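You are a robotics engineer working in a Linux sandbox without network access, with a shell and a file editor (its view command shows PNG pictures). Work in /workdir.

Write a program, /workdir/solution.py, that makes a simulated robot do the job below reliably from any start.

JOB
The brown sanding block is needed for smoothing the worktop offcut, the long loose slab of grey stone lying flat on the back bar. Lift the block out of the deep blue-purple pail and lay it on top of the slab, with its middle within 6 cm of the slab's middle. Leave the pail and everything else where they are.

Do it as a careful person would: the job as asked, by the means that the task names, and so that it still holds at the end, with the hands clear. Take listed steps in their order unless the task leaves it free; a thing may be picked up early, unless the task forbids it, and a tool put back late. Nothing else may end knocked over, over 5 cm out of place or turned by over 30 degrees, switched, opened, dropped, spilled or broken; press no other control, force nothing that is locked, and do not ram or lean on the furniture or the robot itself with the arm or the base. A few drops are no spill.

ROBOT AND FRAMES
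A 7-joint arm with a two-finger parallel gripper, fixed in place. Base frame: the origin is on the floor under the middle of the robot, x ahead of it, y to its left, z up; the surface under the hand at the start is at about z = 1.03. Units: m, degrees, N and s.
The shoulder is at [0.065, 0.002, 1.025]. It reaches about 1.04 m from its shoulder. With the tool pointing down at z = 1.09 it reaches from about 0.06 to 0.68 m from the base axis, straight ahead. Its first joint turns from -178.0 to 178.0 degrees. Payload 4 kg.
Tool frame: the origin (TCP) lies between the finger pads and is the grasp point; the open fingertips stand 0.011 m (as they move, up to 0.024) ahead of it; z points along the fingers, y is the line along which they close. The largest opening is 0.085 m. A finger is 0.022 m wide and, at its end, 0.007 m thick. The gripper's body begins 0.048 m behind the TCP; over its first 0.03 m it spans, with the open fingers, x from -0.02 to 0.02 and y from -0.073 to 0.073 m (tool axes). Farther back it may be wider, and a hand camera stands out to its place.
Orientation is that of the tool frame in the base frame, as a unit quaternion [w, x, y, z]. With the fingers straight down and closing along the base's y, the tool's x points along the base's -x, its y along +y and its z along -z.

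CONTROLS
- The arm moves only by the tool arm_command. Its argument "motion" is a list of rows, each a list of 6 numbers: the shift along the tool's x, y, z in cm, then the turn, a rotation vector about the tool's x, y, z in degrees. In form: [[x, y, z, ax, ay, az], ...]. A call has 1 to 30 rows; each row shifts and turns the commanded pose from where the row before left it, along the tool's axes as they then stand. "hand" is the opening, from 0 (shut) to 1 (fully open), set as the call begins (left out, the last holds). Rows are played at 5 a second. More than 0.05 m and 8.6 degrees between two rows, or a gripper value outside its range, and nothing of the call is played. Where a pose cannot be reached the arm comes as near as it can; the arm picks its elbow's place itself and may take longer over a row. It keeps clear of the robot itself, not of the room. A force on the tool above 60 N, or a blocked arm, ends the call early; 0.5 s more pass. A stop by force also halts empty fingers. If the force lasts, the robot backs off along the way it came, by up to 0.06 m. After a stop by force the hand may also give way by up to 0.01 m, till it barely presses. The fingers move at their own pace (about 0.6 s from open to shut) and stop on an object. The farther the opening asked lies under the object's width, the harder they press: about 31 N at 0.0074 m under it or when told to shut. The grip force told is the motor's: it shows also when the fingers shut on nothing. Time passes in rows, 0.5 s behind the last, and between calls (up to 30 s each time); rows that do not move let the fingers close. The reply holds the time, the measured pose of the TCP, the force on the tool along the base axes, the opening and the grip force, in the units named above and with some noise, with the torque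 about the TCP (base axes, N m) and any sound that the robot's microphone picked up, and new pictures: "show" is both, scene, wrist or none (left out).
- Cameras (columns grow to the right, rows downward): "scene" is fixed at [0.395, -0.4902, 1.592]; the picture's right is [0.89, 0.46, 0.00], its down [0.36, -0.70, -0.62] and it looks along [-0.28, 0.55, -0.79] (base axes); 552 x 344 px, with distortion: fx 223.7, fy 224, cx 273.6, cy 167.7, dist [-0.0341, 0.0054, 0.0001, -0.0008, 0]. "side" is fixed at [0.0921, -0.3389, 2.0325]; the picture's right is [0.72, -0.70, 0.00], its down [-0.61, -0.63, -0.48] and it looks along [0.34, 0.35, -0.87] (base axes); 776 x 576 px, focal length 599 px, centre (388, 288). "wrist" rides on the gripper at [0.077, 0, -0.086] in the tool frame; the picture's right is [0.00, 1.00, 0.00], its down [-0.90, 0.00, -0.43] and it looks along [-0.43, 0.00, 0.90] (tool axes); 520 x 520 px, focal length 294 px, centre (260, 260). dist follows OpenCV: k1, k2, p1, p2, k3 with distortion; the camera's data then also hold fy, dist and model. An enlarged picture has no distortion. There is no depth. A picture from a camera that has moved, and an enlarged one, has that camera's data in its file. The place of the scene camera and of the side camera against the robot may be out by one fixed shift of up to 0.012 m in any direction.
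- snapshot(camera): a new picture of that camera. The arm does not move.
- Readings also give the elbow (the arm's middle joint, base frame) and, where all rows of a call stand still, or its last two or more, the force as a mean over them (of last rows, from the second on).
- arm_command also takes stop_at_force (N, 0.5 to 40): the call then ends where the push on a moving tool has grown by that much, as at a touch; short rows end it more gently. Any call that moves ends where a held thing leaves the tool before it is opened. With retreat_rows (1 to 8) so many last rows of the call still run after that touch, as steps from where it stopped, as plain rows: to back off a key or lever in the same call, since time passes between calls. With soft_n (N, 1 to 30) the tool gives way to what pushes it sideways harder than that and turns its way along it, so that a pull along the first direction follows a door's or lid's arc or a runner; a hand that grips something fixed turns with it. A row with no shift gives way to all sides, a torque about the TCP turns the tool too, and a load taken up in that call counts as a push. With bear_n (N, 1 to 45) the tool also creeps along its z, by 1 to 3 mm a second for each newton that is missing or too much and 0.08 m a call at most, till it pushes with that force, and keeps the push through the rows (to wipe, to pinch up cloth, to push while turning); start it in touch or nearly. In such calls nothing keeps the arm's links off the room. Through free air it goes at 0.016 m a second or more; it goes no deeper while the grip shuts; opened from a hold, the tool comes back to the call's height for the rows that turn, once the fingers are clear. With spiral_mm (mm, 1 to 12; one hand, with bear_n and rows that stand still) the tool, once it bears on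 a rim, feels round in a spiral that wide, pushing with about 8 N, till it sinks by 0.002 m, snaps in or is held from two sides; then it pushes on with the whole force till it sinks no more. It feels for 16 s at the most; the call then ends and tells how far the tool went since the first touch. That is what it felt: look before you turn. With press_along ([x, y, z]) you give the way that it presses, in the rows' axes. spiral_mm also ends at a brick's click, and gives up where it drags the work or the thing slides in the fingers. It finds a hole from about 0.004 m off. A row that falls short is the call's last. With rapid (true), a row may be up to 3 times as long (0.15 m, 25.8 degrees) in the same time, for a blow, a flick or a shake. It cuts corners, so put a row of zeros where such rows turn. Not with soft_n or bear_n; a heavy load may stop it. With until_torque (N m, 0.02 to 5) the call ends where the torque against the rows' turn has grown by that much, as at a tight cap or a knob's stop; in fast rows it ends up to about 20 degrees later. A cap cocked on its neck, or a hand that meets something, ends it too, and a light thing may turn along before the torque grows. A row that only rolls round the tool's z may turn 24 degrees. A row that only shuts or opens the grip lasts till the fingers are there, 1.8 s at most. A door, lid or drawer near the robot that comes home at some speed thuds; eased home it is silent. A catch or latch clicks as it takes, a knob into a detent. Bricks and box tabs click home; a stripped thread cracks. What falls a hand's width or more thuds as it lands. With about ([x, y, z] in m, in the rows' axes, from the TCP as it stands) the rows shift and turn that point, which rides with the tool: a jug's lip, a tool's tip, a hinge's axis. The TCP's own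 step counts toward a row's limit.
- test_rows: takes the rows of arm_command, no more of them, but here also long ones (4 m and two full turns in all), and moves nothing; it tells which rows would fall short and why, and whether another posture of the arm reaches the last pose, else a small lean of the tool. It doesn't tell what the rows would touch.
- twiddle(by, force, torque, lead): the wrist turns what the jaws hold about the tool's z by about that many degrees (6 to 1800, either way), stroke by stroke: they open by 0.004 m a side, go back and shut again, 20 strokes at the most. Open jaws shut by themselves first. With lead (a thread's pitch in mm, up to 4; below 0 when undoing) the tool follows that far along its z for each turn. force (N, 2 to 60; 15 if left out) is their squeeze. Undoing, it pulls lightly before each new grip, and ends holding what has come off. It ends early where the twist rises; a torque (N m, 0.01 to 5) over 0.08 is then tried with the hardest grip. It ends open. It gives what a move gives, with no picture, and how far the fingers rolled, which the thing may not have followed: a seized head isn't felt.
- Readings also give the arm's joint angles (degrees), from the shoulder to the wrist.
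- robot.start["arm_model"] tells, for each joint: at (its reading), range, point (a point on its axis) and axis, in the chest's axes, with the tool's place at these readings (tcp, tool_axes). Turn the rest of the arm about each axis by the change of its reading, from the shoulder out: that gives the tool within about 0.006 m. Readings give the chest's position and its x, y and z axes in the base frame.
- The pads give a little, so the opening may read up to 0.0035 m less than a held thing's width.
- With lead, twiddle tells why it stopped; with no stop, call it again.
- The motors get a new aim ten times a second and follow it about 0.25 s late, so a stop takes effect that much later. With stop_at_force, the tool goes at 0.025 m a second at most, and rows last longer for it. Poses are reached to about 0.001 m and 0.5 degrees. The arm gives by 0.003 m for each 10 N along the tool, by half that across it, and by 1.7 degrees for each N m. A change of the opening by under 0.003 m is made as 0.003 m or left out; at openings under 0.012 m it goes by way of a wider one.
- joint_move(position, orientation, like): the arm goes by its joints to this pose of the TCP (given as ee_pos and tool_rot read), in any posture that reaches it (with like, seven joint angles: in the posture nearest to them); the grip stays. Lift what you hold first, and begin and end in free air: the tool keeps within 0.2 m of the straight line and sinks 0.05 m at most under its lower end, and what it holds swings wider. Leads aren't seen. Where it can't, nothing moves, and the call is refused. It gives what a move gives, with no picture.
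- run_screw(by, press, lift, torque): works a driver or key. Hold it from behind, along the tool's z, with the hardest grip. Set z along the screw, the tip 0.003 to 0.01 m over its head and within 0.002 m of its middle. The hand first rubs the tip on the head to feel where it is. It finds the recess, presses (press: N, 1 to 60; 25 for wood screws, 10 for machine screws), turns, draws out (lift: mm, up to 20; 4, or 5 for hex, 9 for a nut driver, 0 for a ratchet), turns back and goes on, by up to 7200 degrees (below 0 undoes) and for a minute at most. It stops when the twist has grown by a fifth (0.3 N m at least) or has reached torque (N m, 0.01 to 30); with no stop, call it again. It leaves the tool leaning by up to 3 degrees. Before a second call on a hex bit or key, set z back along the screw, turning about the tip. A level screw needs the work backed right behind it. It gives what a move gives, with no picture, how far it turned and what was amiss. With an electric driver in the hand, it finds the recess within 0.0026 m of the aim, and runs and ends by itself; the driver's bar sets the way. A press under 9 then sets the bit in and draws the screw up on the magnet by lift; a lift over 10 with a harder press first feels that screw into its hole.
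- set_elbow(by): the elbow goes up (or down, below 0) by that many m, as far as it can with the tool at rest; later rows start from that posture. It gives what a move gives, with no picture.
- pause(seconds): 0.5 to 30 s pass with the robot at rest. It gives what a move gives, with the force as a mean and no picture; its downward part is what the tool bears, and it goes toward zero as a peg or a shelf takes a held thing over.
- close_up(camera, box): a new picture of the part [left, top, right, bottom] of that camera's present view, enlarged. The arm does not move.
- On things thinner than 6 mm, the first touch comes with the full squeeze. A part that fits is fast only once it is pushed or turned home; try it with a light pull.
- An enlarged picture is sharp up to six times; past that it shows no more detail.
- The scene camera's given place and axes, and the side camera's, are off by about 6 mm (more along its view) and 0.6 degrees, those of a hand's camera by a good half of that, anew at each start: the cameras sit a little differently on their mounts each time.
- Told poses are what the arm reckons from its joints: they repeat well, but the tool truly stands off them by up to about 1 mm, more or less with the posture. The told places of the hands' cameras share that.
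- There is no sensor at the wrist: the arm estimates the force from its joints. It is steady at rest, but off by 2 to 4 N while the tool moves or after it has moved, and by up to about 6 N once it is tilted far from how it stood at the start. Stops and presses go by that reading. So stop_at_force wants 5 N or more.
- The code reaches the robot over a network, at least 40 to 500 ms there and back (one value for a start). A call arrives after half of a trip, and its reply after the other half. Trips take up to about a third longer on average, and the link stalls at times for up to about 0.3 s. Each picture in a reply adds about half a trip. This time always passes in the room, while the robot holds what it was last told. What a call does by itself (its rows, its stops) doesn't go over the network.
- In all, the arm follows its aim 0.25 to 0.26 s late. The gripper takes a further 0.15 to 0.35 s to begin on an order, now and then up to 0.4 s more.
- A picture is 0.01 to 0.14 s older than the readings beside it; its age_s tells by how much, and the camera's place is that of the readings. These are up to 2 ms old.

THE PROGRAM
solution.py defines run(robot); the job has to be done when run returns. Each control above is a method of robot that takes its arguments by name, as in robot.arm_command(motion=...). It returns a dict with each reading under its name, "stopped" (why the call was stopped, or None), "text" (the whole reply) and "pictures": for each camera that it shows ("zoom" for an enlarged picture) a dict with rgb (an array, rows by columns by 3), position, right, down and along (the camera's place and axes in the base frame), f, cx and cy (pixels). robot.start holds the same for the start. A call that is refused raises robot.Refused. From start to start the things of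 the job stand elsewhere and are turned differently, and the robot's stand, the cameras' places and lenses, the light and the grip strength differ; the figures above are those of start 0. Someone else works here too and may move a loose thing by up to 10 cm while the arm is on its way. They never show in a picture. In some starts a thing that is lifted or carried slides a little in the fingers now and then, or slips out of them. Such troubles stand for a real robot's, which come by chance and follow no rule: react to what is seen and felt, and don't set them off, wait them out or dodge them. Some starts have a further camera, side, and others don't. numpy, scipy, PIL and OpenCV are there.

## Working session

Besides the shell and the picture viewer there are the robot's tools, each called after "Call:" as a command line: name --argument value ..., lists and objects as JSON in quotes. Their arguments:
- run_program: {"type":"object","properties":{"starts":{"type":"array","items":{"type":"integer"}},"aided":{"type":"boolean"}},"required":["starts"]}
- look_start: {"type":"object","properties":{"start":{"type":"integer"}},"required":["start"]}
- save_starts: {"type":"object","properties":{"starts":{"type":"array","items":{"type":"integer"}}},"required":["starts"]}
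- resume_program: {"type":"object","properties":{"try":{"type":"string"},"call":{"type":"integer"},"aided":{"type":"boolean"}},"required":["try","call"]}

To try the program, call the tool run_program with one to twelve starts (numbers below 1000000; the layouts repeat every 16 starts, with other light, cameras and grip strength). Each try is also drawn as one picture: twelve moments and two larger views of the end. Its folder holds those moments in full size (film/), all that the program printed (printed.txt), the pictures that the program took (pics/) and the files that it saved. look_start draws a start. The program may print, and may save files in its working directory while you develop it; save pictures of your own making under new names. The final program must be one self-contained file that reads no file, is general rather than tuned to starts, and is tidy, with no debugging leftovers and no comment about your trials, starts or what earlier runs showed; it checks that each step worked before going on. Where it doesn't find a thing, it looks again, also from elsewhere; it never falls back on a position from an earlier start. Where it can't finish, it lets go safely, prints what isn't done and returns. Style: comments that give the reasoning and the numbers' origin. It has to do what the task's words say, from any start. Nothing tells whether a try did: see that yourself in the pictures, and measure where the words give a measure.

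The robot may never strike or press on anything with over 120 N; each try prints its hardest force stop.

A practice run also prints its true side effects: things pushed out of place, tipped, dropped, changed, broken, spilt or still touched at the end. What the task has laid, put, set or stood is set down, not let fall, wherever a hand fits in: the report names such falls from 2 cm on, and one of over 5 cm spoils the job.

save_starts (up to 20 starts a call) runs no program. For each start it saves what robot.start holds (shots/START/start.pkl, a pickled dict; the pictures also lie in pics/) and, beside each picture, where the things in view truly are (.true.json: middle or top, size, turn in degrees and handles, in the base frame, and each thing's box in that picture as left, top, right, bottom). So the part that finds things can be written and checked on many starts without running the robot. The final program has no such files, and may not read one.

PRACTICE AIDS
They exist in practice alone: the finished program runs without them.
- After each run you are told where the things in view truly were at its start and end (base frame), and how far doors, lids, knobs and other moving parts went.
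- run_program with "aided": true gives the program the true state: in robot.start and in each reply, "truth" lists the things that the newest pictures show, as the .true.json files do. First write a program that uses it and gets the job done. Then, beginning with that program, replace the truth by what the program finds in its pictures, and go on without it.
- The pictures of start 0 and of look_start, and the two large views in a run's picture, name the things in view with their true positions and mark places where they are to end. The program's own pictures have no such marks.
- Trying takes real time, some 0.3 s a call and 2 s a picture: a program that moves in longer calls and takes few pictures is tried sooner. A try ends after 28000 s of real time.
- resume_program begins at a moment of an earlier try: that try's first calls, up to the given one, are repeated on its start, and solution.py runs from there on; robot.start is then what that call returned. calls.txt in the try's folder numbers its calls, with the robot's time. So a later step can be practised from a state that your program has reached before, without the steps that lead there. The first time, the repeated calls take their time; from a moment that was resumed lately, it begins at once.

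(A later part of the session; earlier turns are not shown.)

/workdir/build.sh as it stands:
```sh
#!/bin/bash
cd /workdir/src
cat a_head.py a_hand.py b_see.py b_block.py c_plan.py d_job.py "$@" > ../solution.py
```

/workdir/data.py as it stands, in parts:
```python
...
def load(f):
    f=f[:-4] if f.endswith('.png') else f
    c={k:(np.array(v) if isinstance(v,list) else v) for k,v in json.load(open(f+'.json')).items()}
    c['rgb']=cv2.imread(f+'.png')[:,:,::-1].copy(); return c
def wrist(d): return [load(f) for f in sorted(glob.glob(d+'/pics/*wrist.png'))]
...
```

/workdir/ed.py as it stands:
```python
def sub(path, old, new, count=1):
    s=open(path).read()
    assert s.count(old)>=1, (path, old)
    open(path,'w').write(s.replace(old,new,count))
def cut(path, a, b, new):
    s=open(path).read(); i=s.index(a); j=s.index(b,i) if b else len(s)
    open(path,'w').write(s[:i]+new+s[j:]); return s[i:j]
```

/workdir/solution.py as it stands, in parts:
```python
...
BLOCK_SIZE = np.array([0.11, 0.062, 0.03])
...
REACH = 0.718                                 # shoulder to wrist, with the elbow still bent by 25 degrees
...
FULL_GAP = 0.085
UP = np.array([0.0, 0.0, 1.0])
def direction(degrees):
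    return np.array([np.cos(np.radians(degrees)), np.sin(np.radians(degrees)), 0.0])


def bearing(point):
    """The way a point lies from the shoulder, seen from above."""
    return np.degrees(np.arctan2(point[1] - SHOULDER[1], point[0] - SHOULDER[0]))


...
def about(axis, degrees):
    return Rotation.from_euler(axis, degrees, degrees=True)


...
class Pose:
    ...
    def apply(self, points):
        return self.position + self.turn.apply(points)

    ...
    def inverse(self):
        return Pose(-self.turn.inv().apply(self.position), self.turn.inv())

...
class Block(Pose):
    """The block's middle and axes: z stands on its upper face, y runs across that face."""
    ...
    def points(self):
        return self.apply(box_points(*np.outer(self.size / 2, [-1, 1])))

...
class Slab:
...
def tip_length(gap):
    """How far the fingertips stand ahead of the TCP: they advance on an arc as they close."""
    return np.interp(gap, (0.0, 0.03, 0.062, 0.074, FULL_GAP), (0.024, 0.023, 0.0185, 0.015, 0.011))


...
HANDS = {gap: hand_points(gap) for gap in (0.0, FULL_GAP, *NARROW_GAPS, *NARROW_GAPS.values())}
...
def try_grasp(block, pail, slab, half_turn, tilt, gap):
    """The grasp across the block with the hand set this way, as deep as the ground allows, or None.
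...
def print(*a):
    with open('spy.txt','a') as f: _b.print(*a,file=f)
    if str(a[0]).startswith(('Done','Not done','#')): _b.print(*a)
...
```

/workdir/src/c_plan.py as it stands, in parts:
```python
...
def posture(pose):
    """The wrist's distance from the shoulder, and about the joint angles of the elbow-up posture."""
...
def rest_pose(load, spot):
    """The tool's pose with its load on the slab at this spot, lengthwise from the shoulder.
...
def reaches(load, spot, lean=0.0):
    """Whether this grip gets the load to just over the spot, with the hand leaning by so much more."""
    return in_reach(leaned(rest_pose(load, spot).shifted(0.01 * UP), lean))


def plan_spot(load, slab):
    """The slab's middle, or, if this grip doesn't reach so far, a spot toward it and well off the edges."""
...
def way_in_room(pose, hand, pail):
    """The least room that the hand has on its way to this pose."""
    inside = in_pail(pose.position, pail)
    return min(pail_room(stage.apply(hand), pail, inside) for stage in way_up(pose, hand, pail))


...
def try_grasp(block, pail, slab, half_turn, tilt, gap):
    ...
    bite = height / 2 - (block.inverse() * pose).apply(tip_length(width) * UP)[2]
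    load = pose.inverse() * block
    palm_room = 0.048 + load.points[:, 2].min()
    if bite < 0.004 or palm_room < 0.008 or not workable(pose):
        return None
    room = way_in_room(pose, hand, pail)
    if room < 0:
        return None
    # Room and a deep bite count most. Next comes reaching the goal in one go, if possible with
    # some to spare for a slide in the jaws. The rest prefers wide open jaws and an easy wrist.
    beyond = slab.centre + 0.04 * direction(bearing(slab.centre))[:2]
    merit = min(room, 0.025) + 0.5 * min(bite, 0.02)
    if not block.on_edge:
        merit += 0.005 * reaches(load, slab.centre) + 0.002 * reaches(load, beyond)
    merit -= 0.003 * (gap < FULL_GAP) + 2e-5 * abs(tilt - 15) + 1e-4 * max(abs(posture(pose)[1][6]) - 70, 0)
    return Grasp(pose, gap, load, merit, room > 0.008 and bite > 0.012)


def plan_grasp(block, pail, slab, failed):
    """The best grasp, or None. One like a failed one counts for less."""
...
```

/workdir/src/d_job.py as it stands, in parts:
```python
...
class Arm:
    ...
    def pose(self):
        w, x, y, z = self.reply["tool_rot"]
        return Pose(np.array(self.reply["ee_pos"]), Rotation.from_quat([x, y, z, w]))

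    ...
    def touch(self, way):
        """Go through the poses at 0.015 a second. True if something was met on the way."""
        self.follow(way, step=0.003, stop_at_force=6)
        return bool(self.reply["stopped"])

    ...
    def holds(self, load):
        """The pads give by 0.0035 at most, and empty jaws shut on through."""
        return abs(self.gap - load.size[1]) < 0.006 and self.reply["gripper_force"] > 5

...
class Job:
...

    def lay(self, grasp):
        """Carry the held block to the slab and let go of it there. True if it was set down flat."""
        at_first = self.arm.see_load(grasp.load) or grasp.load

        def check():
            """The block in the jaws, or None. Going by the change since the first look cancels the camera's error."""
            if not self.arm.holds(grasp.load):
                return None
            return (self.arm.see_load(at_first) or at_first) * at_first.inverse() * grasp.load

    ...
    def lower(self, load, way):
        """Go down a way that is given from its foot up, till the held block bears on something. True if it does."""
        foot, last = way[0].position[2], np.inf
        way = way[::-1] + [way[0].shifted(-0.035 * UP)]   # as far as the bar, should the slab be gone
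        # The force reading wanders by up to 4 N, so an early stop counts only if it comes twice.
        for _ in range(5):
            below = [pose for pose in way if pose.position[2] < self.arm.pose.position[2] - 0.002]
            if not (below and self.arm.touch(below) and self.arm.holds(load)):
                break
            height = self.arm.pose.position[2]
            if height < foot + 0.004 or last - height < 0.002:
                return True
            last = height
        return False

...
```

View /workdir/runs/013_start72/film.png

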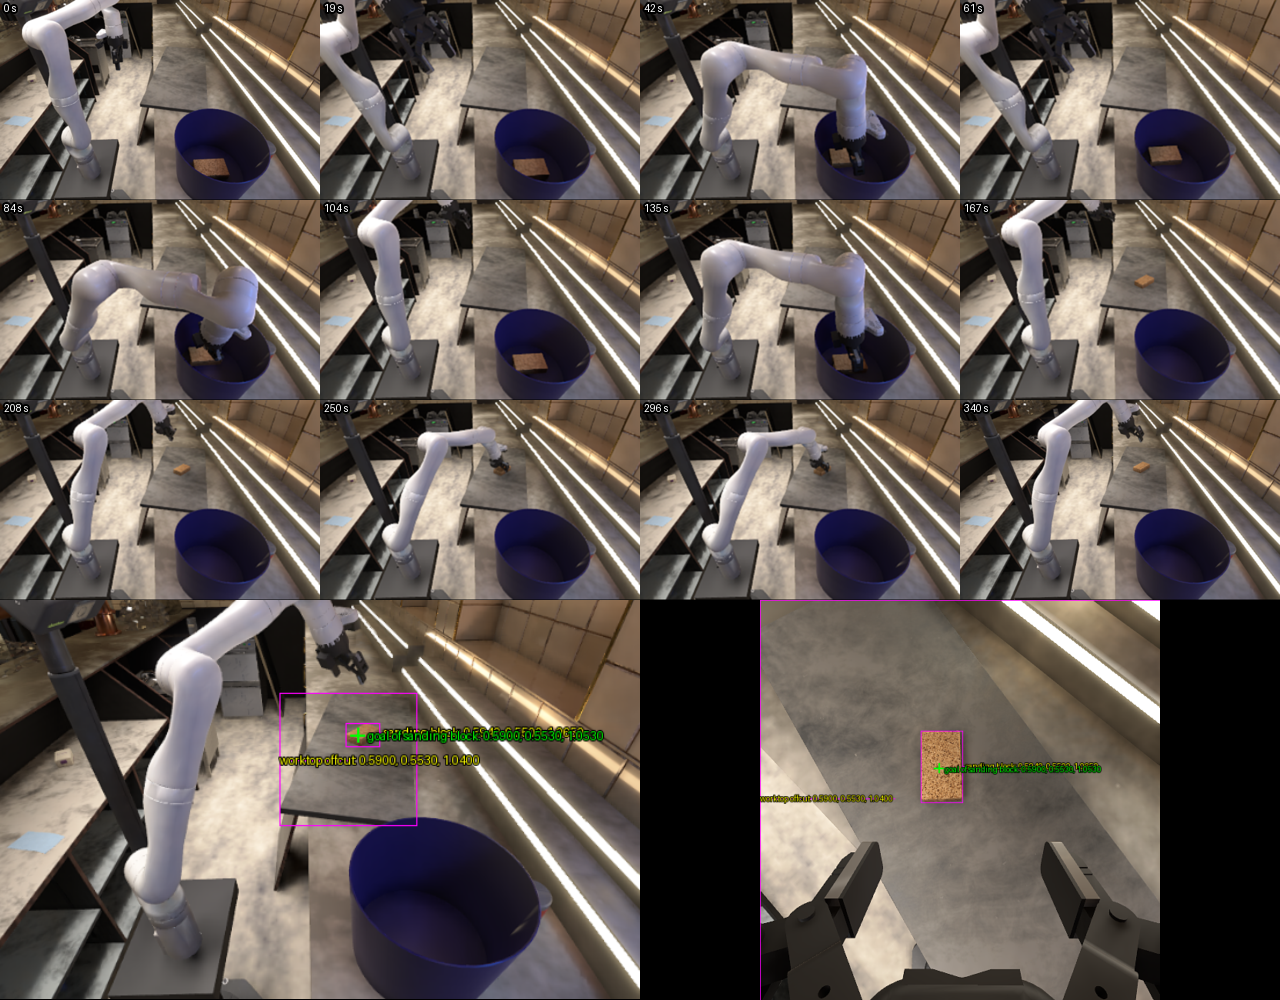

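```bash
cd /workdir && cp -r src old/src_v013 && python - <<'EOF'
from ed import sub
sub('src/c_plan.py','''    # Room and a deep bite count most. Next comes reaching the goal in one go, if possible with
    # some to spare for a slide in the jaws. The rest prefers wide open jaws and an easy wrist.
    beyond = slab.centre + 0.04 * direction(bearing(slab.centre))[:2]
    merit = min(room, 0.025) + 0.5 * min(bite, 0.02)
    if not block.on_edge:
        merit += 0.005 * reaches(load, slab.centre) + 0.002 * reaches(load, beyond)
''','''    # Room and a deep bite count most. Next comes reaching the goal in one go, or else getting near it,
    # with 0.03 to spare for a slide in the jaws. The rest prefers wide open jaws and an easy wrist.
    merit = min(room, 0.025) + 0.5 * min(bite, 0.02)
    if not block.on_edge:
        span = posture(rest_pose(load, slab.centre))[0]
        merit += 0.005 * reaches(load, slab.centre) - 0.03 * max(span + 0.03 - REACH, 0.0)
''')
sub('src/d_job.py','''            if not self.arm.holds(grasp.load):
                return None
            return (self.arm''','''            if self.lost(grasp.load):
                return None
            return (self.arm''')
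sub('src/d_job.py','''            if not (below and self.arm.touch(below) and self.arm.holds(load)):
                break
''','''            if not (below and self.arm.touch(below)) or self.lost(load):
                break
''')
sub('src/d_job.py','''    def lay(self, grasp):
''','''    def lost(self, load):
        """True, and said so, if the block is no longer in the jaws."""
        if self.arm.holds(load):
            return False
        print("The block has slipped out of the jaws; looking for it again.")
        return True

    def lay(self, grasp):
''')
EOF
./build.sh && cat > t_plan4.py <<'EOF'
import numpy as np, importlib.util, glob, json
import solution as S
from solution import *
lay={0:(0.459,-0.33,0.504,0.295,3),1:(0.49,-0.2,0.501,0.374,-6),2:(0.54,-0.089,0.556,0.549,9),3:(0.54,-0.163,0.599,0.526,3),5:(0.49,-0.147,0.53,0.453,0),6:(0.59,-0.064,0.548,0.703,5),7:(0.54,-0.167,0.607,0.478,-3),8:(0.59,-0.183,0.59,0.553,-13),9:(0.482,-0.23,0.58,0.342,-5),10:(0.59,-0.24,0.63,0.36,0),11:(0.489,-0.28,0.502,0.321,-3),12:(0.59,-0.072,0.682,0.508,1),
 'far':(0.59,-0.064,0.56,0.80,5),'far2':(0.59,-0.072,0.70,0.60,1)}
for k,(px,py,sx,sy,yaw) in lay.items():
    pail=np.array([px,py]); slab=Slab(np.array([sx,sy]),yaw)
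    b=Block(np.array([px,py,1.049]),about('z',0),BLOCK_SIZE); out=[]
    for r in range(8):
        g=plan_grasp(b,pail,slab,[])
        if not g: out.append('none'); break
        tilt=np.degrees(np.arccos(-g.pose.turn.apply(UP)[2]))
        room=way_in_room(g.pose,np.vstack([HANDS[g.gap],HANDS[0.062]]),pail)
        spot=plan_spot(g.load,slab); off=np.linalg.norm(spot-slab.centre)
        out.append(f"tilt {tilt:.0f} room {room:.3f} sound {g.sound} -> off {off:.3f}")
        b=Block(np.r_[spot,1.065],about('z',bearing(spot)),BLOCK_SIZE)
        if off<0.025: break
    print(k,' | '.join(out))
EOF
python t_plan4.py
```

```text
0 tilt 12 room 0.026 sound True -> off 0.000
1 tilt 12 room 0.026 sound True -> off 0.000
2 tilt 12 room 0.026 sound True -> off 0.040 | tilt 27 room 0.338 sound True -> off 0.000
3 tilt 12 room 0.026 sound True -> off 0.060 | tilt 27 room 0.371 sound True -> off 0.000
5 tilt 12 room 0.026 sound True -> off 0.000
6 tilt 12 room 0.026 sound True -> off 0.200 | tilt 40 room 0.282 sound True -> off 0.000
7 tilt 12 room 0.026 sound True -> off 0.020
8 tilt 12 room 0.026 sound True -> off 0.060 | tilt 33 room 0.402 sound True -> off 0.000
9 tilt 12 room 0.026 sound True -> off 0.000
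10 tilt 12 room 0.026 sound True -> off 0.000
11 tilt 12 room 0.026 sound True -> off 0.000
12 tilt 12 room 0.026 sound True -> off 0.108 | tilt 40 room 0.208 sound True -> off 0.000
far tilt 12 room 0.026 sound True -> off 0.283 | tilt 40 room 0.295 sound True -> off 0.080 | none
far2 tilt 12 room 0.026 sound True -> off 0.179 | tilt 40 room 0.234 sound True -> off 0.000
```

```bash
cd /workdir && cat > t_plan5.py <<'EOF'
from solution import *
pail=np.array([0.59,-0.064]); slab=Slab(np.array([0.56,0.80]),5)
for spot in ((0.57,0.52),(0.565,0.72)):
  b=Block(np.r_[spot,1.065],about('z',bearing(spot)),BLOCK_SIZE)
  for tilt in (27,33,40,44,48,52,55):
    g=try_grasp(b,pail,slab,0,tilt,FULL_GAP)
    if not g: print(tilt,None); continue
    bite=0.015-(b.inverse()*g.pose).apply(tip_length(0.062)*UP)[2]
    print(tilt, round(g.merit,4), g.sound, 'bite',round(bite,4),'palm',round(0.048+g.load.points[:,2].min(),4),'off',np.linalg.norm(plan_spot(g.load,slab)-slab.centre).round(3))
EOF
python t_plan5.py; python - <<'EOF'
import json,glob,numpy as np
for f in sorted(glob.glob('/workdir/runs/*/log.json')):
    L=json.load(open(f)); 
    for name in ('worktop offcut','purple pail','tape roll'):
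        P=np.array([v[name]['centre'] for v in L.values() if name in v])
        if len(P) and np.ptp(P,axis=0).max()>0.004: print(f,name,np.ptp(P,axis=0))
print(len(glob.glob('/workdir/runs/*/log.json')))
EOF
```

```text
27 0.0295 True bite 0.023 palm 0.0185 off 0.18
33 0.0304 True bite 0.022 palm 0.0144 off 0.14
40 0.0313 True bite 0.0209 palm 0.0099 off 0.08
44 None
48 None
52 None
55 None
27 None
33 None
40 None
44 None
48 None
52 None
55 NoneTraceback (most recent call last):
  File "<stdin>", line 5, in <module>
AttributeError: 'list' object has no attribute 'values'
```

```bash
cd /workdir && python - <<'EOF'
import json,glob,re,numpy as np
n=0; moved=0
for f in sorted(glob.glob('/workdir/runs/*/spy.txt')):
    s=open(f).read(); n+=1
    for name in ('offcut','pail'):
        P=np.array([[float(x) for x in m.split(',')] for m in re.findall(name+r' \[([^\]]*)\]',s) if m.count(',')==2])
        if len(P) and np.ptp(P,axis=0).max()>0.004: print(f,name,np.ptp(P,axis=0))
print(n)
EOF
```

```text
/workdir/runs/009_start28/spy.txt pail [0.033 0.147 0.046]
40
```

Call:
run_program --starts '[77,78,79,80,81,82,83,85,86,87,88,89]' --aided false

```text
start 77: the program ran to its end; ended at 210 s after 87 calls; force stops 0; side effects: none; picture: runs/015_start77/film.png
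truly, at the start (base frame, m): sanding block middle [0.49, -0.208, 1.049], turned 0.0 degrees; worktop offcut middle [0.509, 0.443, 1.04], turned -172.0 degrees
truly, at the end (base frame, m): sanding block middle [0.509, 0.443, 1.065], turned 45.0 degrees; worktop offcut middle [0.509, 0.443, 1.04], turned -172.0 degrees
The block has slipped out of the jaws; looking for it again.
Done: the block lies on the slab, 0.5 cm from its middle.

start 78: the program ran to its end; ended at 95 s after 44 calls; force stops 0; side effects: none; picture: runs/015_start78/film.png
truly, at the start (base frame, m): sanding block middle [0.54, -0.246, 1.049], turned 0.0 degrees; worktop offcut middle [0.501, 0.329, 1.04], turned -6.0 degrees; purple pail middle [0.54, -0.246, 1.12], turned 0.0 degrees; tape roll middle [0.76, -0.186, 1.056], turned 0.0 degrees
truly, at the end (base frame, m): sanding block middle [0.498, 0.329, 1.065], turned 37.0 degrees; worktop offcut middle [0.501, 0.329, 1.04], turned -6.0 degrees
Done: the block lies on the slab, 0.2 cm from its middle.

start 79: the program ran to its end; ended at 212 s after 91 calls; force stops 0; side effects: none; picture: runs/015_start79/film.png
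truly, at the start (base frame, m): sanding block middle [0.54, -0.214, 1.049], turned 0.0 degrees; worktop offcut middle [0.58, 0.386, 1.04], turned 0.0 degrees
truly, at the end (base frame, m): sanding block middle [0.588, 0.385, 1.065], turned 36.0 degrees; worktop offcut middle [0.58, 0.386, 1.04], turned 0.0 degrees
The block has slipped out of the jaws; looking for it again.
Done: the block lies on the slab, 0.4 cm from its middle.

start 80: the program ran to its end; ended at 202 s after 89 calls; force stops 0; side effects: none; picture: runs/015_start80/film.png
truly, at the start (base frame, m): sanding block middle [0.459, -0.33, 1.049], turned 0.0 degrees; worktop offcut middle [0.504, 0.295, 1.04], turned 3.0 degrees; purple pail middle [0.459, -0.33, 1.12], turned 0.0 degrees; tape roll middle [0.679, -0.27, 1.056], turned 0.0 degrees
truly, at the end (base frame, m): sanding block middle [0.501, 0.292, 1.065], turned 34.0 degrees; worktop offcut middle [0.504, 0.295, 1.04], turned 3.0 degrees
Done: the block lies on the slab, 0.6 cm from its middle.

start 81: the program ran to its end; ended at 112 s after 44 calls; force stops 0; side effects: none; picture: runs/015_start81/film.png
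truly, at the start (base frame, m): sanding block middle [0.49, -0.2, 1.049], turned 0.0 degrees; worktop offcut middle [0.501, 0.374, 1.04], turned -6.0 degrees; purple pail middle [0.49, -0.2, 1.12], turned 0.0 degrees; tape roll middle [0.71, -0.14, 1.056], turned 0.0 degrees
truly, at the end (base frame, m): sanding block middle [0.499, 0.377, 1.065], turned 41.0 degrees; worktop offcut middle [0.501, 0.374, 1.04], turned -6.0 degrees
Done: the block lies on the slab, 0.4 cm from its middle.

start 82: the program ran to its end; ended at 165 s after 68 calls; force stops 0; side effects: none; picture: runs/015_start82/film.png
truly, at the start (base frame, m): sanding block middle [0.54, -0.089, 1.049], turned 0.0 degrees; worktop offcut middle [0.556, 0.549, 1.04], turned -171.0 degrees; purple pail middle [0.54, -0.089, 1.12], turned 0.0 degrees
truly, at the end (base frame, m): sanding block middle [0.558, 0.55, 1.065], turned 48.0 degrees; worktop offcut middle [0.556, 0.549, 1.04], turned -171.0 degrees
The block has slipped out of the jaws; looking for it again.
Done: the block lies on the slab, 0.1 cm from its middle.

start 83: the program ran to its end; ended at 136 s after 73 calls; force stops 0; side effects: none; picture: runs/015_start83/film.png
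truly, at the start (base frame, m): sanding block middle [0.54, -0.163, 1.049], turned 0.0 degrees; worktop offcut middle [0.599, 0.526, 1.04], turned 3.0 degrees; purple pail middle [0.54, -0.163, 1.12], turned 0.0 degrees; tape roll middle [0.76, -0.103, 1.056], turned 0.0 degrees
truly, at the end (base frame, m): sanding block middle [0.598, 0.524, 1.065], turned 44.0 degrees; worktop offcut middle [0.599, 0.526, 1.04], turned 3.0 degrees
Done: the block lies on the slab, 0.4 cm from its middle.

start 85: the program ran to its end; ended at 95 s after 45 calls; force stops 0; side effects: none; picture: runs/015_start85/film.png
truly, at the start (base frame, m): sanding block middle [0.49, -0.147, 1.049], turned 0.0 degrees; worktop offcut middle [0.53, 0.453, 1.04], turned 0.0 degrees; purple pail middle [0.49, -0.147, 1.12], turned 0.0 degrees
truly, at the end (base frame, m): sanding block middle [0.524, 0.454, 1.065], turned 44.0 degrees; worktop offcut middle [0.53, 0.453, 1.04], turned 0.0 degrees
Done: the block lies on the slab, 0.4 cm from its middle.

start 86: the program ran to its end; ended at 256 s after 120 calls; force stops 0; side effects: none; picture: runs/015_start86/film.png
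truly, at the start (base frame, m): sanding block middle [0.59, -0.064, 1.049], turned 0.0 degrees; worktop offcut middle [0.548, 0.703, 1.04], turned -175.0 degrees; purple pail middle [0.59, -0.064, 1.12], turned 0.0 degrees
truly, at the end (base frame, m): sanding block middle [0.544, 0.71, 1.065], turned 56.0 degrees; worktop offcut middle [0.548, 0.703, 1.04], turned -175.0 degrees
The block has slipped out of the jaws; looking for it again.
Done: the block lies on the slab, 0.5 cm from its middle.

start 87: the program ran to its end; ended at 190 s after 90 calls; force stops 0; side effects: none; picture: runs/015_start87/film.png
truly, at the start (base frame, m): sanding block middle [0.54, -0.167, 1.049], turned 0.0 degrees; worktop offcut middle [0.607, 0.478, 1.04], turned -3.0 degrees; purple pail middle [0.54, -0.167, 1.12], turned 0.0 degrees
truly, at the end (base frame, m): sanding block middle [0.594, 0.47, 1.065], turned 41.0 degrees; worktop offcut middle [0.607, 0.478, 1.04], turned -3.0 degrees
Done: the block lies on the slab, 0.5 cm from its middle.

start 88: the program ran to its end; ended at 156 s after 72 calls; force stops 0; side effects: none; picture: runs/015_start88/film.png
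truly, at the start (base frame, m): sanding block middle [0.59, -0.183, 1.049], turned 0.0 degrees; worktop offcut middle [0.59, 0.553, 1.04], turned -13.0 degrees
truly, at the end (base frame, m): sanding block middle [0.59, 0.549, 1.065], turned 46.0 degrees; worktop offcut middle [0.59, 0.553, 1.04], turned -13.0 degrees
Done: the block lies on the slab, 0.3 cm from its middle.

start 89: the program ran to its end; ended at 97 s after 44 calls; force stops 0; side effects: none; picture: runs/015_start89/film.png
truly, at the start (base frame, m): sanding block middle [0.482, -0.23, 1.049], turned 0.0 degrees; worktop offcut middle [0.58, 0.342, 1.04], turned -5.0 degrees; purple pail middle [0.482, -0.23, 1.12], turned 0.0 degrees; tape roll middle [0.702, -0.17, 1.056], turned 0.0 degrees
truly, at the end (base frame, m): sanding block middle [0.574, 0.34, 1.065], turned 34.0 degrees; worktop offcut middle [0.58, 0.342, 1.04], turned -5.0 degrees
Done: the block lies on the slab, 0.7 cm from its middle.
```

Call:
look_start --start 68

```text
time: 0.0
ee_pos: [0.1228, 0.3558, 1.2214]
tool_rot: [0.0, 0.0, 1.0, 0.001]
contact_force: [0.0, 0.0, 0.0]
ft_torque: [0.0, 0.0, 0.0]
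finger_gap: 0.0852
gripper_force: 0.0
joint angles: [80.9, 8.1, 1.4, 65.4, -0.2, 106.4, 100.5]
elbow: [0.0751, 0.058, 1.4411]
chest position: [0.0002, -0.0002, 1.0248]
chest axes: [[1.0, 0.0, 0.0], [0.0, 1.0, 0.0], [0.0, 0.0, 1.0]]
pictures: runs/016_start68/pics/000_scene.png, runs/016_start68/pics/000_wrist.png, runs/016_start68/pics/000_side.png
```

View /workdir/runs/016_start68/pics/000_scene.png

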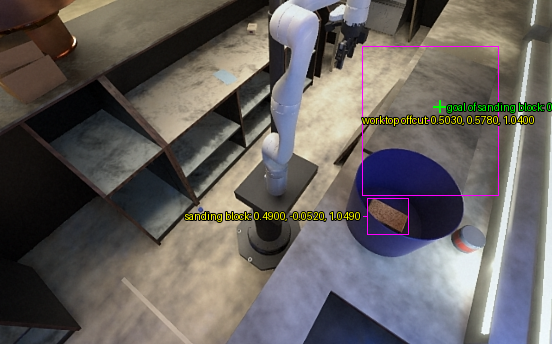

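View /workdir/runs/016_start68/pics/000_side.png

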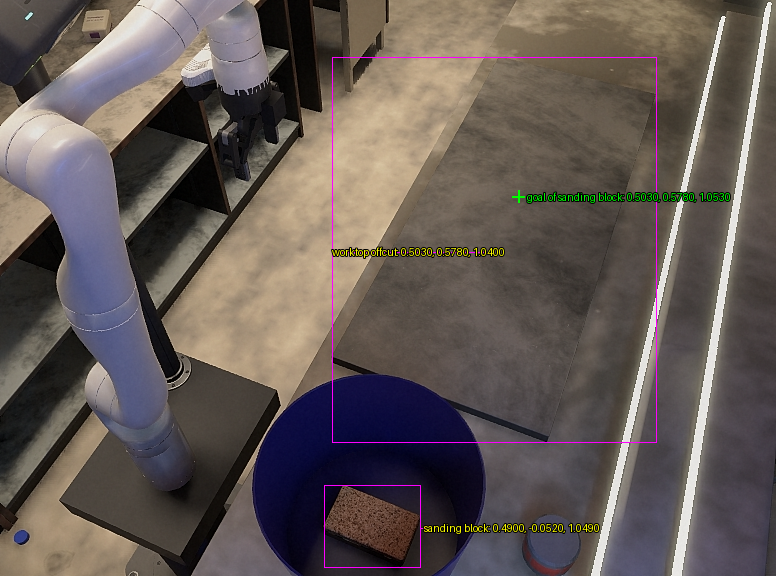

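```bash
cd /workdir && ls runs | grep -E "start(4|20|36|52)$"; ls shots | sort -n | tr '\n' ' '; ls shots/4 shots/20 shots/36 2>&1 | head
```

```text
0 1 2 3 5 6 7 8 9 10 11 12 13 14 15 ls: cannot access 'shots/4': No such file or directory
ls: cannot access 'shots/20': No such file or directory
ls: cannot access 'shots/36': No such file or directory
```

Call:
run_program --starts '[68,84,100,116,90,91,92,93,94,95,96,97]' --aided false

```text
start 68: the program ran to its end; ended at 157 s after 71 calls; force stops 0; side effects: none; picture: runs/017_start68/film.png
truly, at the start (base frame, m): sanding block middle [0.49, -0.052, 1.049], turned 0.0 degrees; worktop offcut middle [0.503, 0.578, 1.04], turned 180.0 degrees
truly, at the end (base frame, m): sanding block middle [0.499, 0.577, 1.065], turned 53.0 degrees; worktop offcut middle [0.503, 0.578, 1.04], turned 180.0 degrees
Done: the block lies on the slab, 0.3 cm from its middle.

start 84: the program ran to its end; ended at 95 s after 44 calls; force stops 0; side effects: none; picture: runs/017_start84/film.png
truly, at the start (base frame, m): sanding block middle [0.49, -0.052, 1.049], turned 0.0 degrees; worktop offcut middle [0.503, 0.578, 1.04], turned 180.0 degrees
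truly, at the end (base frame, m): sanding block middle [0.505, 0.561, 1.065], turned 51.0 degrees; worktop offcut middle [0.503, 0.578, 1.04], turned 180.0 degrees
Done: the block lies on the slab, 1.9 cm from its middle.

start 100: the program ran to its end; ended at 175 s after 87 calls; force stops 0; side effects: none; picture: runs/017_start100/film.png
truly, at the start (base frame, m): sanding block middle [0.49, -0.052, 1.049], turned 0.0 degrees; worktop offcut middle [0.503, 0.578, 1.04], turned 180.0 degrees; purple pail middle [0.49, -0.052, 1.12], turned 0.0 degrees; tape roll middle [0.71, 0.008, 1.056], turned 0.0 degrees
truly, at the end (base frame, m): sanding block middle [0.504, 0.585, 1.065], turned 53.0 degrees; worktop offcut middle [0.503, 0.578, 1.04], turned 180.0 degrees
The block has slipped out of the jaws; looking for it again.
Done: the block lies on the slab, 0.4 cm from its middle.

start 116: the program ran to its end; ended at 138 s after 69 calls; force stops 0; side effects: none; picture: runs/017_start116/film.png
truly, at the start (base frame, m): sanding block middle [0.49, -0.052, 1.049], turned 0.0 degrees; worktop offcut middle [0.503, 0.578, 1.04], turned 180.0 degrees; purple pail middle [0.49, -0.052, 1.12], turned 0.0 degrees
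truly, at the end (base frame, m): sanding block middle [0.496, 0.583, 1.065], turned 54.0 degrees; worktop offcut middle [0.503, 0.578, 1.04], turned 180.0 degrees
The block has slipped out of the jaws; looking for it again.
Done: the block lies on the slab, 0.7 cm from its middle.

start 90: the program ran to its end; ended at 183 s after 84 calls; force stops 0; side effects: none; picture: runs/017_start90/film.png
truly, at the start (base frame, m): sanding block middle [0.59, -0.24, 1.049], turned 0.0 degrees; worktop offcut middle [0.63, 0.36, 1.04], turned 0.0 degrees; purple pail middle [0.59, -0.24, 1.12], turned 0.0 degrees
truly, at the end (base frame, m): sanding block middle [0.628, 0.36, 1.065], turned 33.0 degrees; worktop offcut middle [0.63, 0.36, 1.04], turned 0.0 degrees
Done: the block lies on the slab, 0.4 cm from its middle.

start 91: the program ran to its end; ended at 192 s after 87 calls; force stops 0; side effects: none; picture: runs/017_start91/film.png
truly, at the start (base frame, m): sanding block middle [0.489, -0.28, 1.049], turned 0.0 degrees; worktop offcut middle [0.502, 0.321, 1.04], turned -3.0 degrees; purple pail middle [0.489, -0.28, 1.12], turned 0.0 degrees; tape roll middle [0.709, -0.22, 1.056], turned 0.0 degrees
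truly, at the end (base frame, m): sanding block middle [0.503, 0.318, 1.065], turned 37.0 degrees; worktop offcut middle [0.502, 0.321, 1.04], turned -3.0 degrees
Done: the block lies on the slab, 0.2 cm from its middle.

start 92: the program ran to its end; ended at 244 s after 112 calls; force stops 0; side effects: none; picture: runs/017_start92/film.png
truly, at the start (base frame, m): sanding block middle [0.59, -0.072, 1.049], turned 0.0 degrees; worktop offcut middle [0.682, 0.508, 1.04], turned 1.0 degrees; purple pail middle [0.59, -0.072, 1.12], turned 0.0 degrees
truly, at the end (base frame, m): sanding block middle [0.673, 0.512, 1.065], turned 40.0 degrees; worktop offcut middle [0.682, 0.508, 1.04], turned 1.0 degrees
Done: the block lies on the slab, 0.7 cm from its middle.

start 93: the program ran to its end; ended at 155 s after 62 calls; force stops 0; side effects: none; picture: runs/017_start93/film.png
truly, at the start (base frame, m): sanding block middle [0.49, -0.208, 1.049], turned 0.0 degrees; worktop offcut middle [0.509, 0.443, 1.04], turned -172.0 degrees; purple pail middle [0.49, -0.208, 1.12], turned 0.0 degrees
truly, at the end (base frame, m): sanding block middle [0.51, 0.433, 1.065], turned 46.0 degrees; worktop offcut middle [0.509, 0.443, 1.04], turned -172.0 degrees
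Done: the block lies on the slab, 0.7 cm from its middle.

start 94: the program ran to its end; ended at 358 s after 165 calls; force stops 0; side effects: none; picture: runs/017_start94/film.png
truly, at the start (base frame, m): sanding block middle [0.54, -0.246, 1.049], turned 0.0 degrees; worktop offcut middle [0.501, 0.329, 1.04], turned -6.0 degrees; purple pail middle [0.54, -0.246, 1.12], turned 0.0 degrees; tape roll middle [0.76, -0.186, 1.056], turned 0.0 degrees
truly, at the end (base frame, m): sanding block middle [0.502, 0.327, 1.065], turned 37.0 degrees; worktop offcut middle [0.501, 0.329, 1.04], turned -6.0 degrees
The block has slipped out of the jaws; looking for it again.
The block has slipped out of the jaws; looking for it again.
The block has slipped out of the jaws; looking for it again.
Done: the block lies on the slab, 0.5 cm from its middle.

start 95: the program ran to its end; ended at 97 s after 45 calls; force stops 0; side effects: none; picture: runs/017_start95/film.png
truly, at the start (base frame, m): sanding block middle [0.54, -0.214, 1.049], turned 0.0 degrees; worktop offcut middle [0.58, 0.386, 1.04], turned 0.0 degrees; purple pail middle [0.54, -0.214, 1.12], turned 0.0 degrees
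truly, at the end (base frame, m): sanding block middle [0.58, 0.382, 1.065], turned 37.0 degrees; worktop offcut middle [0.58, 0.386, 1.04], turned 0.0 degrees
Done: the block lies on the slab, 0.2 cm from its middle.

start 96: the program ran to its end; ended at 138 s after 65 calls; force stops 0; side effects: none; picture: runs/017_start96/film.png
truly, at the start (base frame, m): sanding block middle [0.459, -0.33, 1.049], turned 0.0 degrees; worktop offcut middle [0.504, 0.295, 1.04], turned 3.0 degrees; purple pail middle [0.459, -0.33, 1.12], turned 0.0 degrees
truly, at the end (base frame, m): sanding block middle [0.497, 0.294, 1.065], turned 34.0 degrees; worktop offcut middle [0.504, 0.295, 1.04], turned 3.0 degrees
Done: the block lies on the slab, 0.8 cm from its middle.

start 97: the program ran to its end; ended at 173 s after 84 calls; force stops 0; side effects: none; picture: runs/017_start97/film.png
truly, at the start (base frame, m): sanding block middle [0.49, -0.2, 1.049], turned 0.0 degrees; worktop offcut middle [0.501, 0.374, 1.04], turned -6.0 degrees; purple pail middle [0.49, -0.2, 1.12], turned 0.0 degrees; tape roll middle [0.71, -0.14, 1.056], turned 0.0 degrees
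truly, at the end (base frame, m): sanding block middle [0.495, 0.373, 1.065], turned 41.0 degrees; worktop offcut middle [0.501, 0.374, 1.04], turned -6.0 degrees
Done: the block lies on the slab, 0.7 cm from its middle.
```

View /workdir/runs/017_start94/film.png

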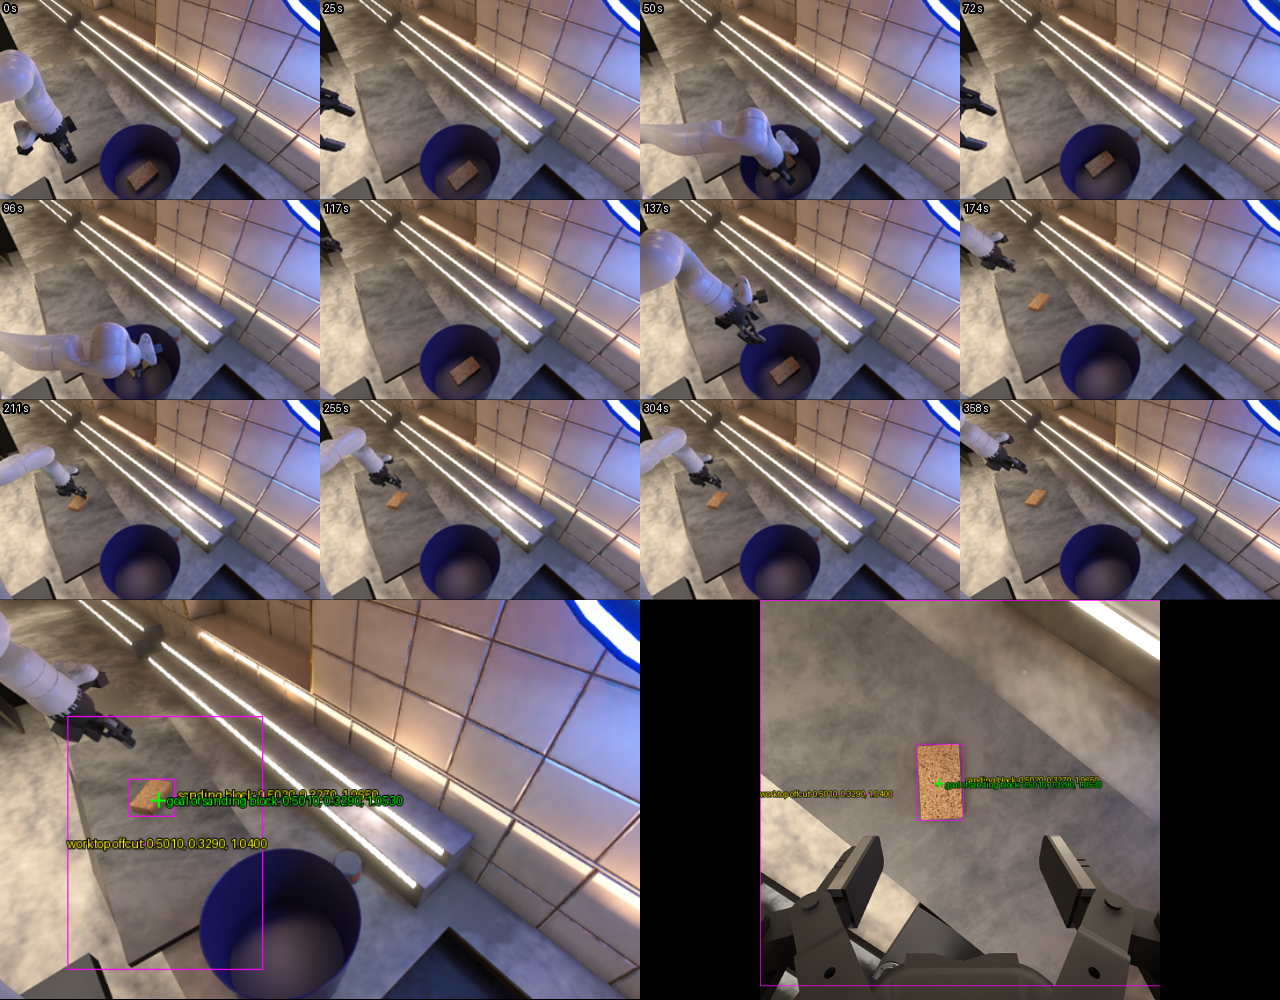

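View /workdir/runs/017_start68/film.png

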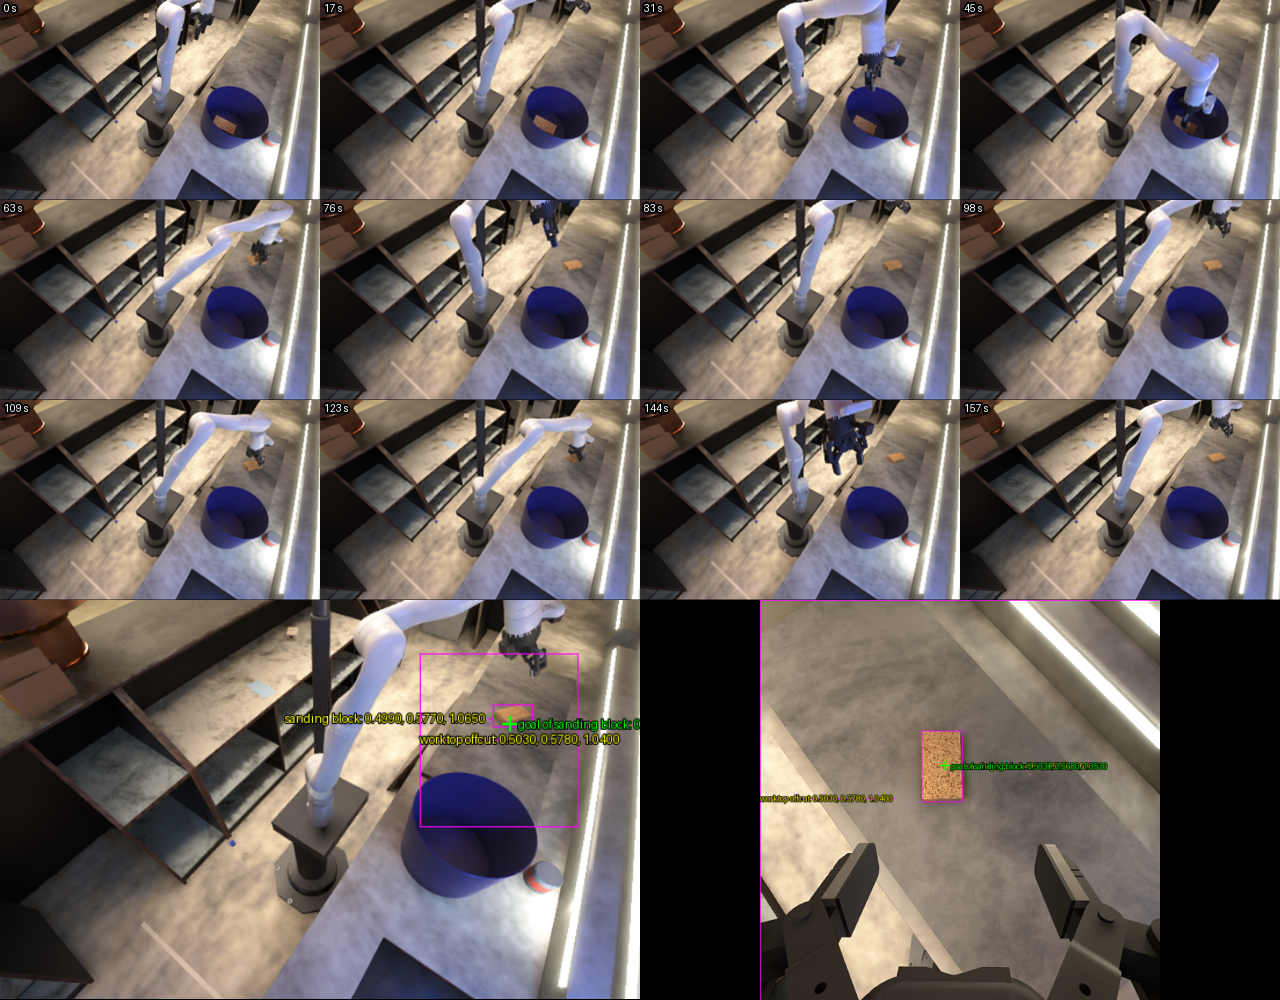

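Call:
run_program --starts '[1000,1001,1002,1003,1004,1005,1006,1007,1008,1009,1010,1011]' --aided false

```text
start 1000: the program ran to its end; ended at 149 s after 75 calls; force stops 0; side effects: none; picture: runs/018_start1000/film.png
truly, at the start (base frame, m): sanding block middle [0.59, -0.183, 1.049], turned 0.0 degrees; worktop offcut middle [0.59, 0.553, 1.04], turned -13.0 degrees
truly, at the end (base frame, m): sanding block middle [0.59, 0.553, 1.065], turned 46.0 degrees; worktop offcut middle [0.59, 0.553, 1.04], turned -13.0 degrees
Done: the block lies on the slab, 0.3 cm from its middle.

start 1001: the program ran to its end; ended at 95 s after 44 calls; force stops 0; side effects: none; picture: runs/018_start1001/film.png
truly, at the start (base frame, m): sanding block middle [0.482, -0.23, 1.049], turned 0.0 degrees; worktop offcut middle [0.58, 0.342, 1.04], turned -5.0 degrees; purple pail middle [0.482, -0.23, 1.12], turned 0.0 degrees; tape roll middle [0.702, -0.17, 1.056], turned 0.0 degrees
truly, at the end (base frame, m): sanding block middle [0.586, 0.34, 1.065], turned 33.0 degrees; worktop offcut middle [0.58, 0.342, 1.04], turned -5.0 degrees
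Done: the block lies on the slab, 0.3 cm from its middle.

start 1002: the program ran to its end; ended at 93 s after 43 calls; force stops 0; side effects: none; picture: runs/018_start1002/film.png
truly, at the start (base frame, m): sanding block middle [0.59, -0.24, 1.049], turned 0.0 degrees; worktop offcut middle [0.63, 0.36, 1.04], turned 0.0 degrees; purple pail middle [0.59, -0.24, 1.12], turned 0.0 degrees
truly, at the end (base frame, m): sanding block middle [0.636, 0.359, 1.065], turned 32.0 degrees; worktop offcut middle [0.63, 0.36, 1.04], turned 0.0 degrees
Done: the block lies on the slab, 0.5 cm from its middle.

start 1003: the program ran to its end; ended at 92 s after 45 calls; force stops 0; side effects: none; picture: runs/018_start1003/film.png
truly, at the start (base frame, m): sanding block middle [0.489, -0.28, 1.049], turned 0.0 degrees; worktop offcut middle [0.502, 0.321, 1.04], turned -3.0 degrees
truly, at the end (base frame, m): sanding block middle [0.498, 0.318, 1.065], turned 37.0 degrees; worktop offcut middle [0.502, 0.321, 1.04], turned -3.0 degrees
Done: the block lies on the slab, 0.6 cm from its middle.

start 1004: the program ran to its end; ended at 153 s after 72 calls; force stops 0; side effects: none; picture: runs/018_start1004/film.png
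truly, at the start (base frame, m): sanding block middle [0.59, -0.072, 1.049], turned 0.0 degrees; worktop offcut middle [0.682, 0.508, 1.04], turned 1.0 degrees; purple pail middle [0.59, -0.072, 1.12], turned 0.0 degrees
truly, at the end (base frame, m): sanding block middle [0.668, 0.506, 1.065], turned 39.0 degrees; worktop offcut middle [0.682, 0.508, 1.04], turned 1.0 degrees
Done: the block lies on the slab, 0.2 cm from its middle.

start 1005: the program ran to its end; ended at 181 s after 84 calls; force stops 0; side effects: none; picture: runs/018_start1005/film.png
truly, at the start (base frame, m): sanding block middle [0.49, -0.208, 1.049], turned 0.0 degrees; worktop offcut middle [0.509, 0.443, 1.04], turned -172.0 degrees
truly, at the end (base frame, m): sanding block middle [0.508, 0.438, 1.065], turned 44.0 degrees; worktop offcut middle [0.509, 0.443, 1.04], turned -172.0 degrees
Done: the block lies on the slab, 0.3 cm from its middle.

start 1006: the program ran to its end; ended at 94 s after 42 calls; force stops 0; side effects: none; picture: runs/018_start1006/film.png
truly, at the start (base frame, m): sanding block middle [0.54, -0.246, 1.049], turned 0.0 degrees; worktop offcut middle [0.501, 0.329, 1.04], turned -6.0 degrees; purple pail middle [0.54, -0.246, 1.12], turned 0.0 degrees
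truly, at the end (base frame, m): sanding block middle [0.5, 0.333, 1.065], turned 37.0 degrees; worktop offcut middle [0.501, 0.329, 1.04], turned -6.0 degrees
Done: the block lies on the slab, 0.1 cm from its middle.

start 1007: the program ran to its end; ended at 96 s after 43 calls; force stops 0; side effects: none; picture: runs/018_start1007/film.png
truly, at the start (base frame, m): sanding block middle [0.54, -0.214, 1.049], turned 0.0 degrees; worktop offcut middle [0.58, 0.386, 1.04], turned 0.0 degrees; purple pail middle [0.54, -0.214, 1.12], turned 0.0 degrees
truly, at the end (base frame, m): sanding block middle [0.58, 0.382, 1.065], turned 36.0 degrees; worktop offcut middle [0.58, 0.386, 1.04], turned 0.0 degrees
Done: the block lies on the slab, 0.5 cm from its middle.

start 1008: the program ran to its end; ended at 95 s after 45 calls; force stops 0; side effects: none; picture: runs/018_start1008/film.png
truly, at the start (base frame, m): sanding block middle [0.459, -0.33, 1.049], turned 0.0 degrees; worktop offcut middle [0.504, 0.295, 1.04], turned 3.0 degrees
truly, at the end (base frame, m): sanding block middle [0.506, 0.291, 1.065], turned 33.0 degrees; worktop offcut middle [0.504, 0.295, 1.04], turned 3.0 degrees
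Done: the block lies on the slab, 0.3 cm from its middle.

start 1009: the program ran to its end; ended at 95 s after 43 calls; force stops 0; side effects: none; picture: runs/018_start1009/film.png
truly, at the start (base frame, m): sanding block middle [0.49, -0.2, 1.049], turned 0.0 degrees; worktop offcut middle [0.501, 0.374, 1.04], turned -6.0 degrees
truly, at the end (base frame, m): sanding block middle [0.5, 0.374, 1.065], turned 40.0 degrees; worktop offcut middle [0.501, 0.374, 1.04], turned -6.0 degrees
Done: the block lies on the slab, 0.1 cm from its middle.

start 1010: the program ran to its end; ended at 150 s after 77 calls; force stops 0; side effects: none; picture: runs/018_start1010/film.png
truly, at the start (base frame, m): sanding block middle [0.54, -0.089, 1.049], turned 0.0 degrees; worktop offcut middle [0.556, 0.549, 1.04], turned -171.0 degrees; purple pail middle [0.54, -0.089, 1.12], turned 0.0 degrees; tape roll middle [0.76, -0.029, 1.056], turned 0.0 degrees
truly, at the end (base frame, m): sanding block middle [0.559, 0.556, 1.065], turned 48.0 degrees; worktop offcut middle [0.556, 0.549, 1.04], turned -171.0 degrees
Done: the block lies on the slab, 0.2 cm from its middle.

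start 1011: the program ran to its end; ended at 151 s after 72 calls; force stops 0; side effects: none; picture: runs/018_start1011/film.png
truly, at the start (base frame, m): sanding block middle [0.54, -0.163, 1.049], turned 0.0 degrees; worktop offcut middle [0.599, 0.526, 1.04], turned 3.0 degrees; purple pail middle [0.54, -0.163, 1.12], turned 0.0 degrees; tape roll middle [0.76, -0.103, 1.056], turned 0.0 degrees
truly, at the end (base frame, m): sanding block middle [0.604, 0.52, 1.065], turned 44.0 degrees; worktop offcut middle [0.599, 0.526, 1.04], turned 3.0 degrees
Done: the block lies on the slab, 0.3 cm from its middle.
```

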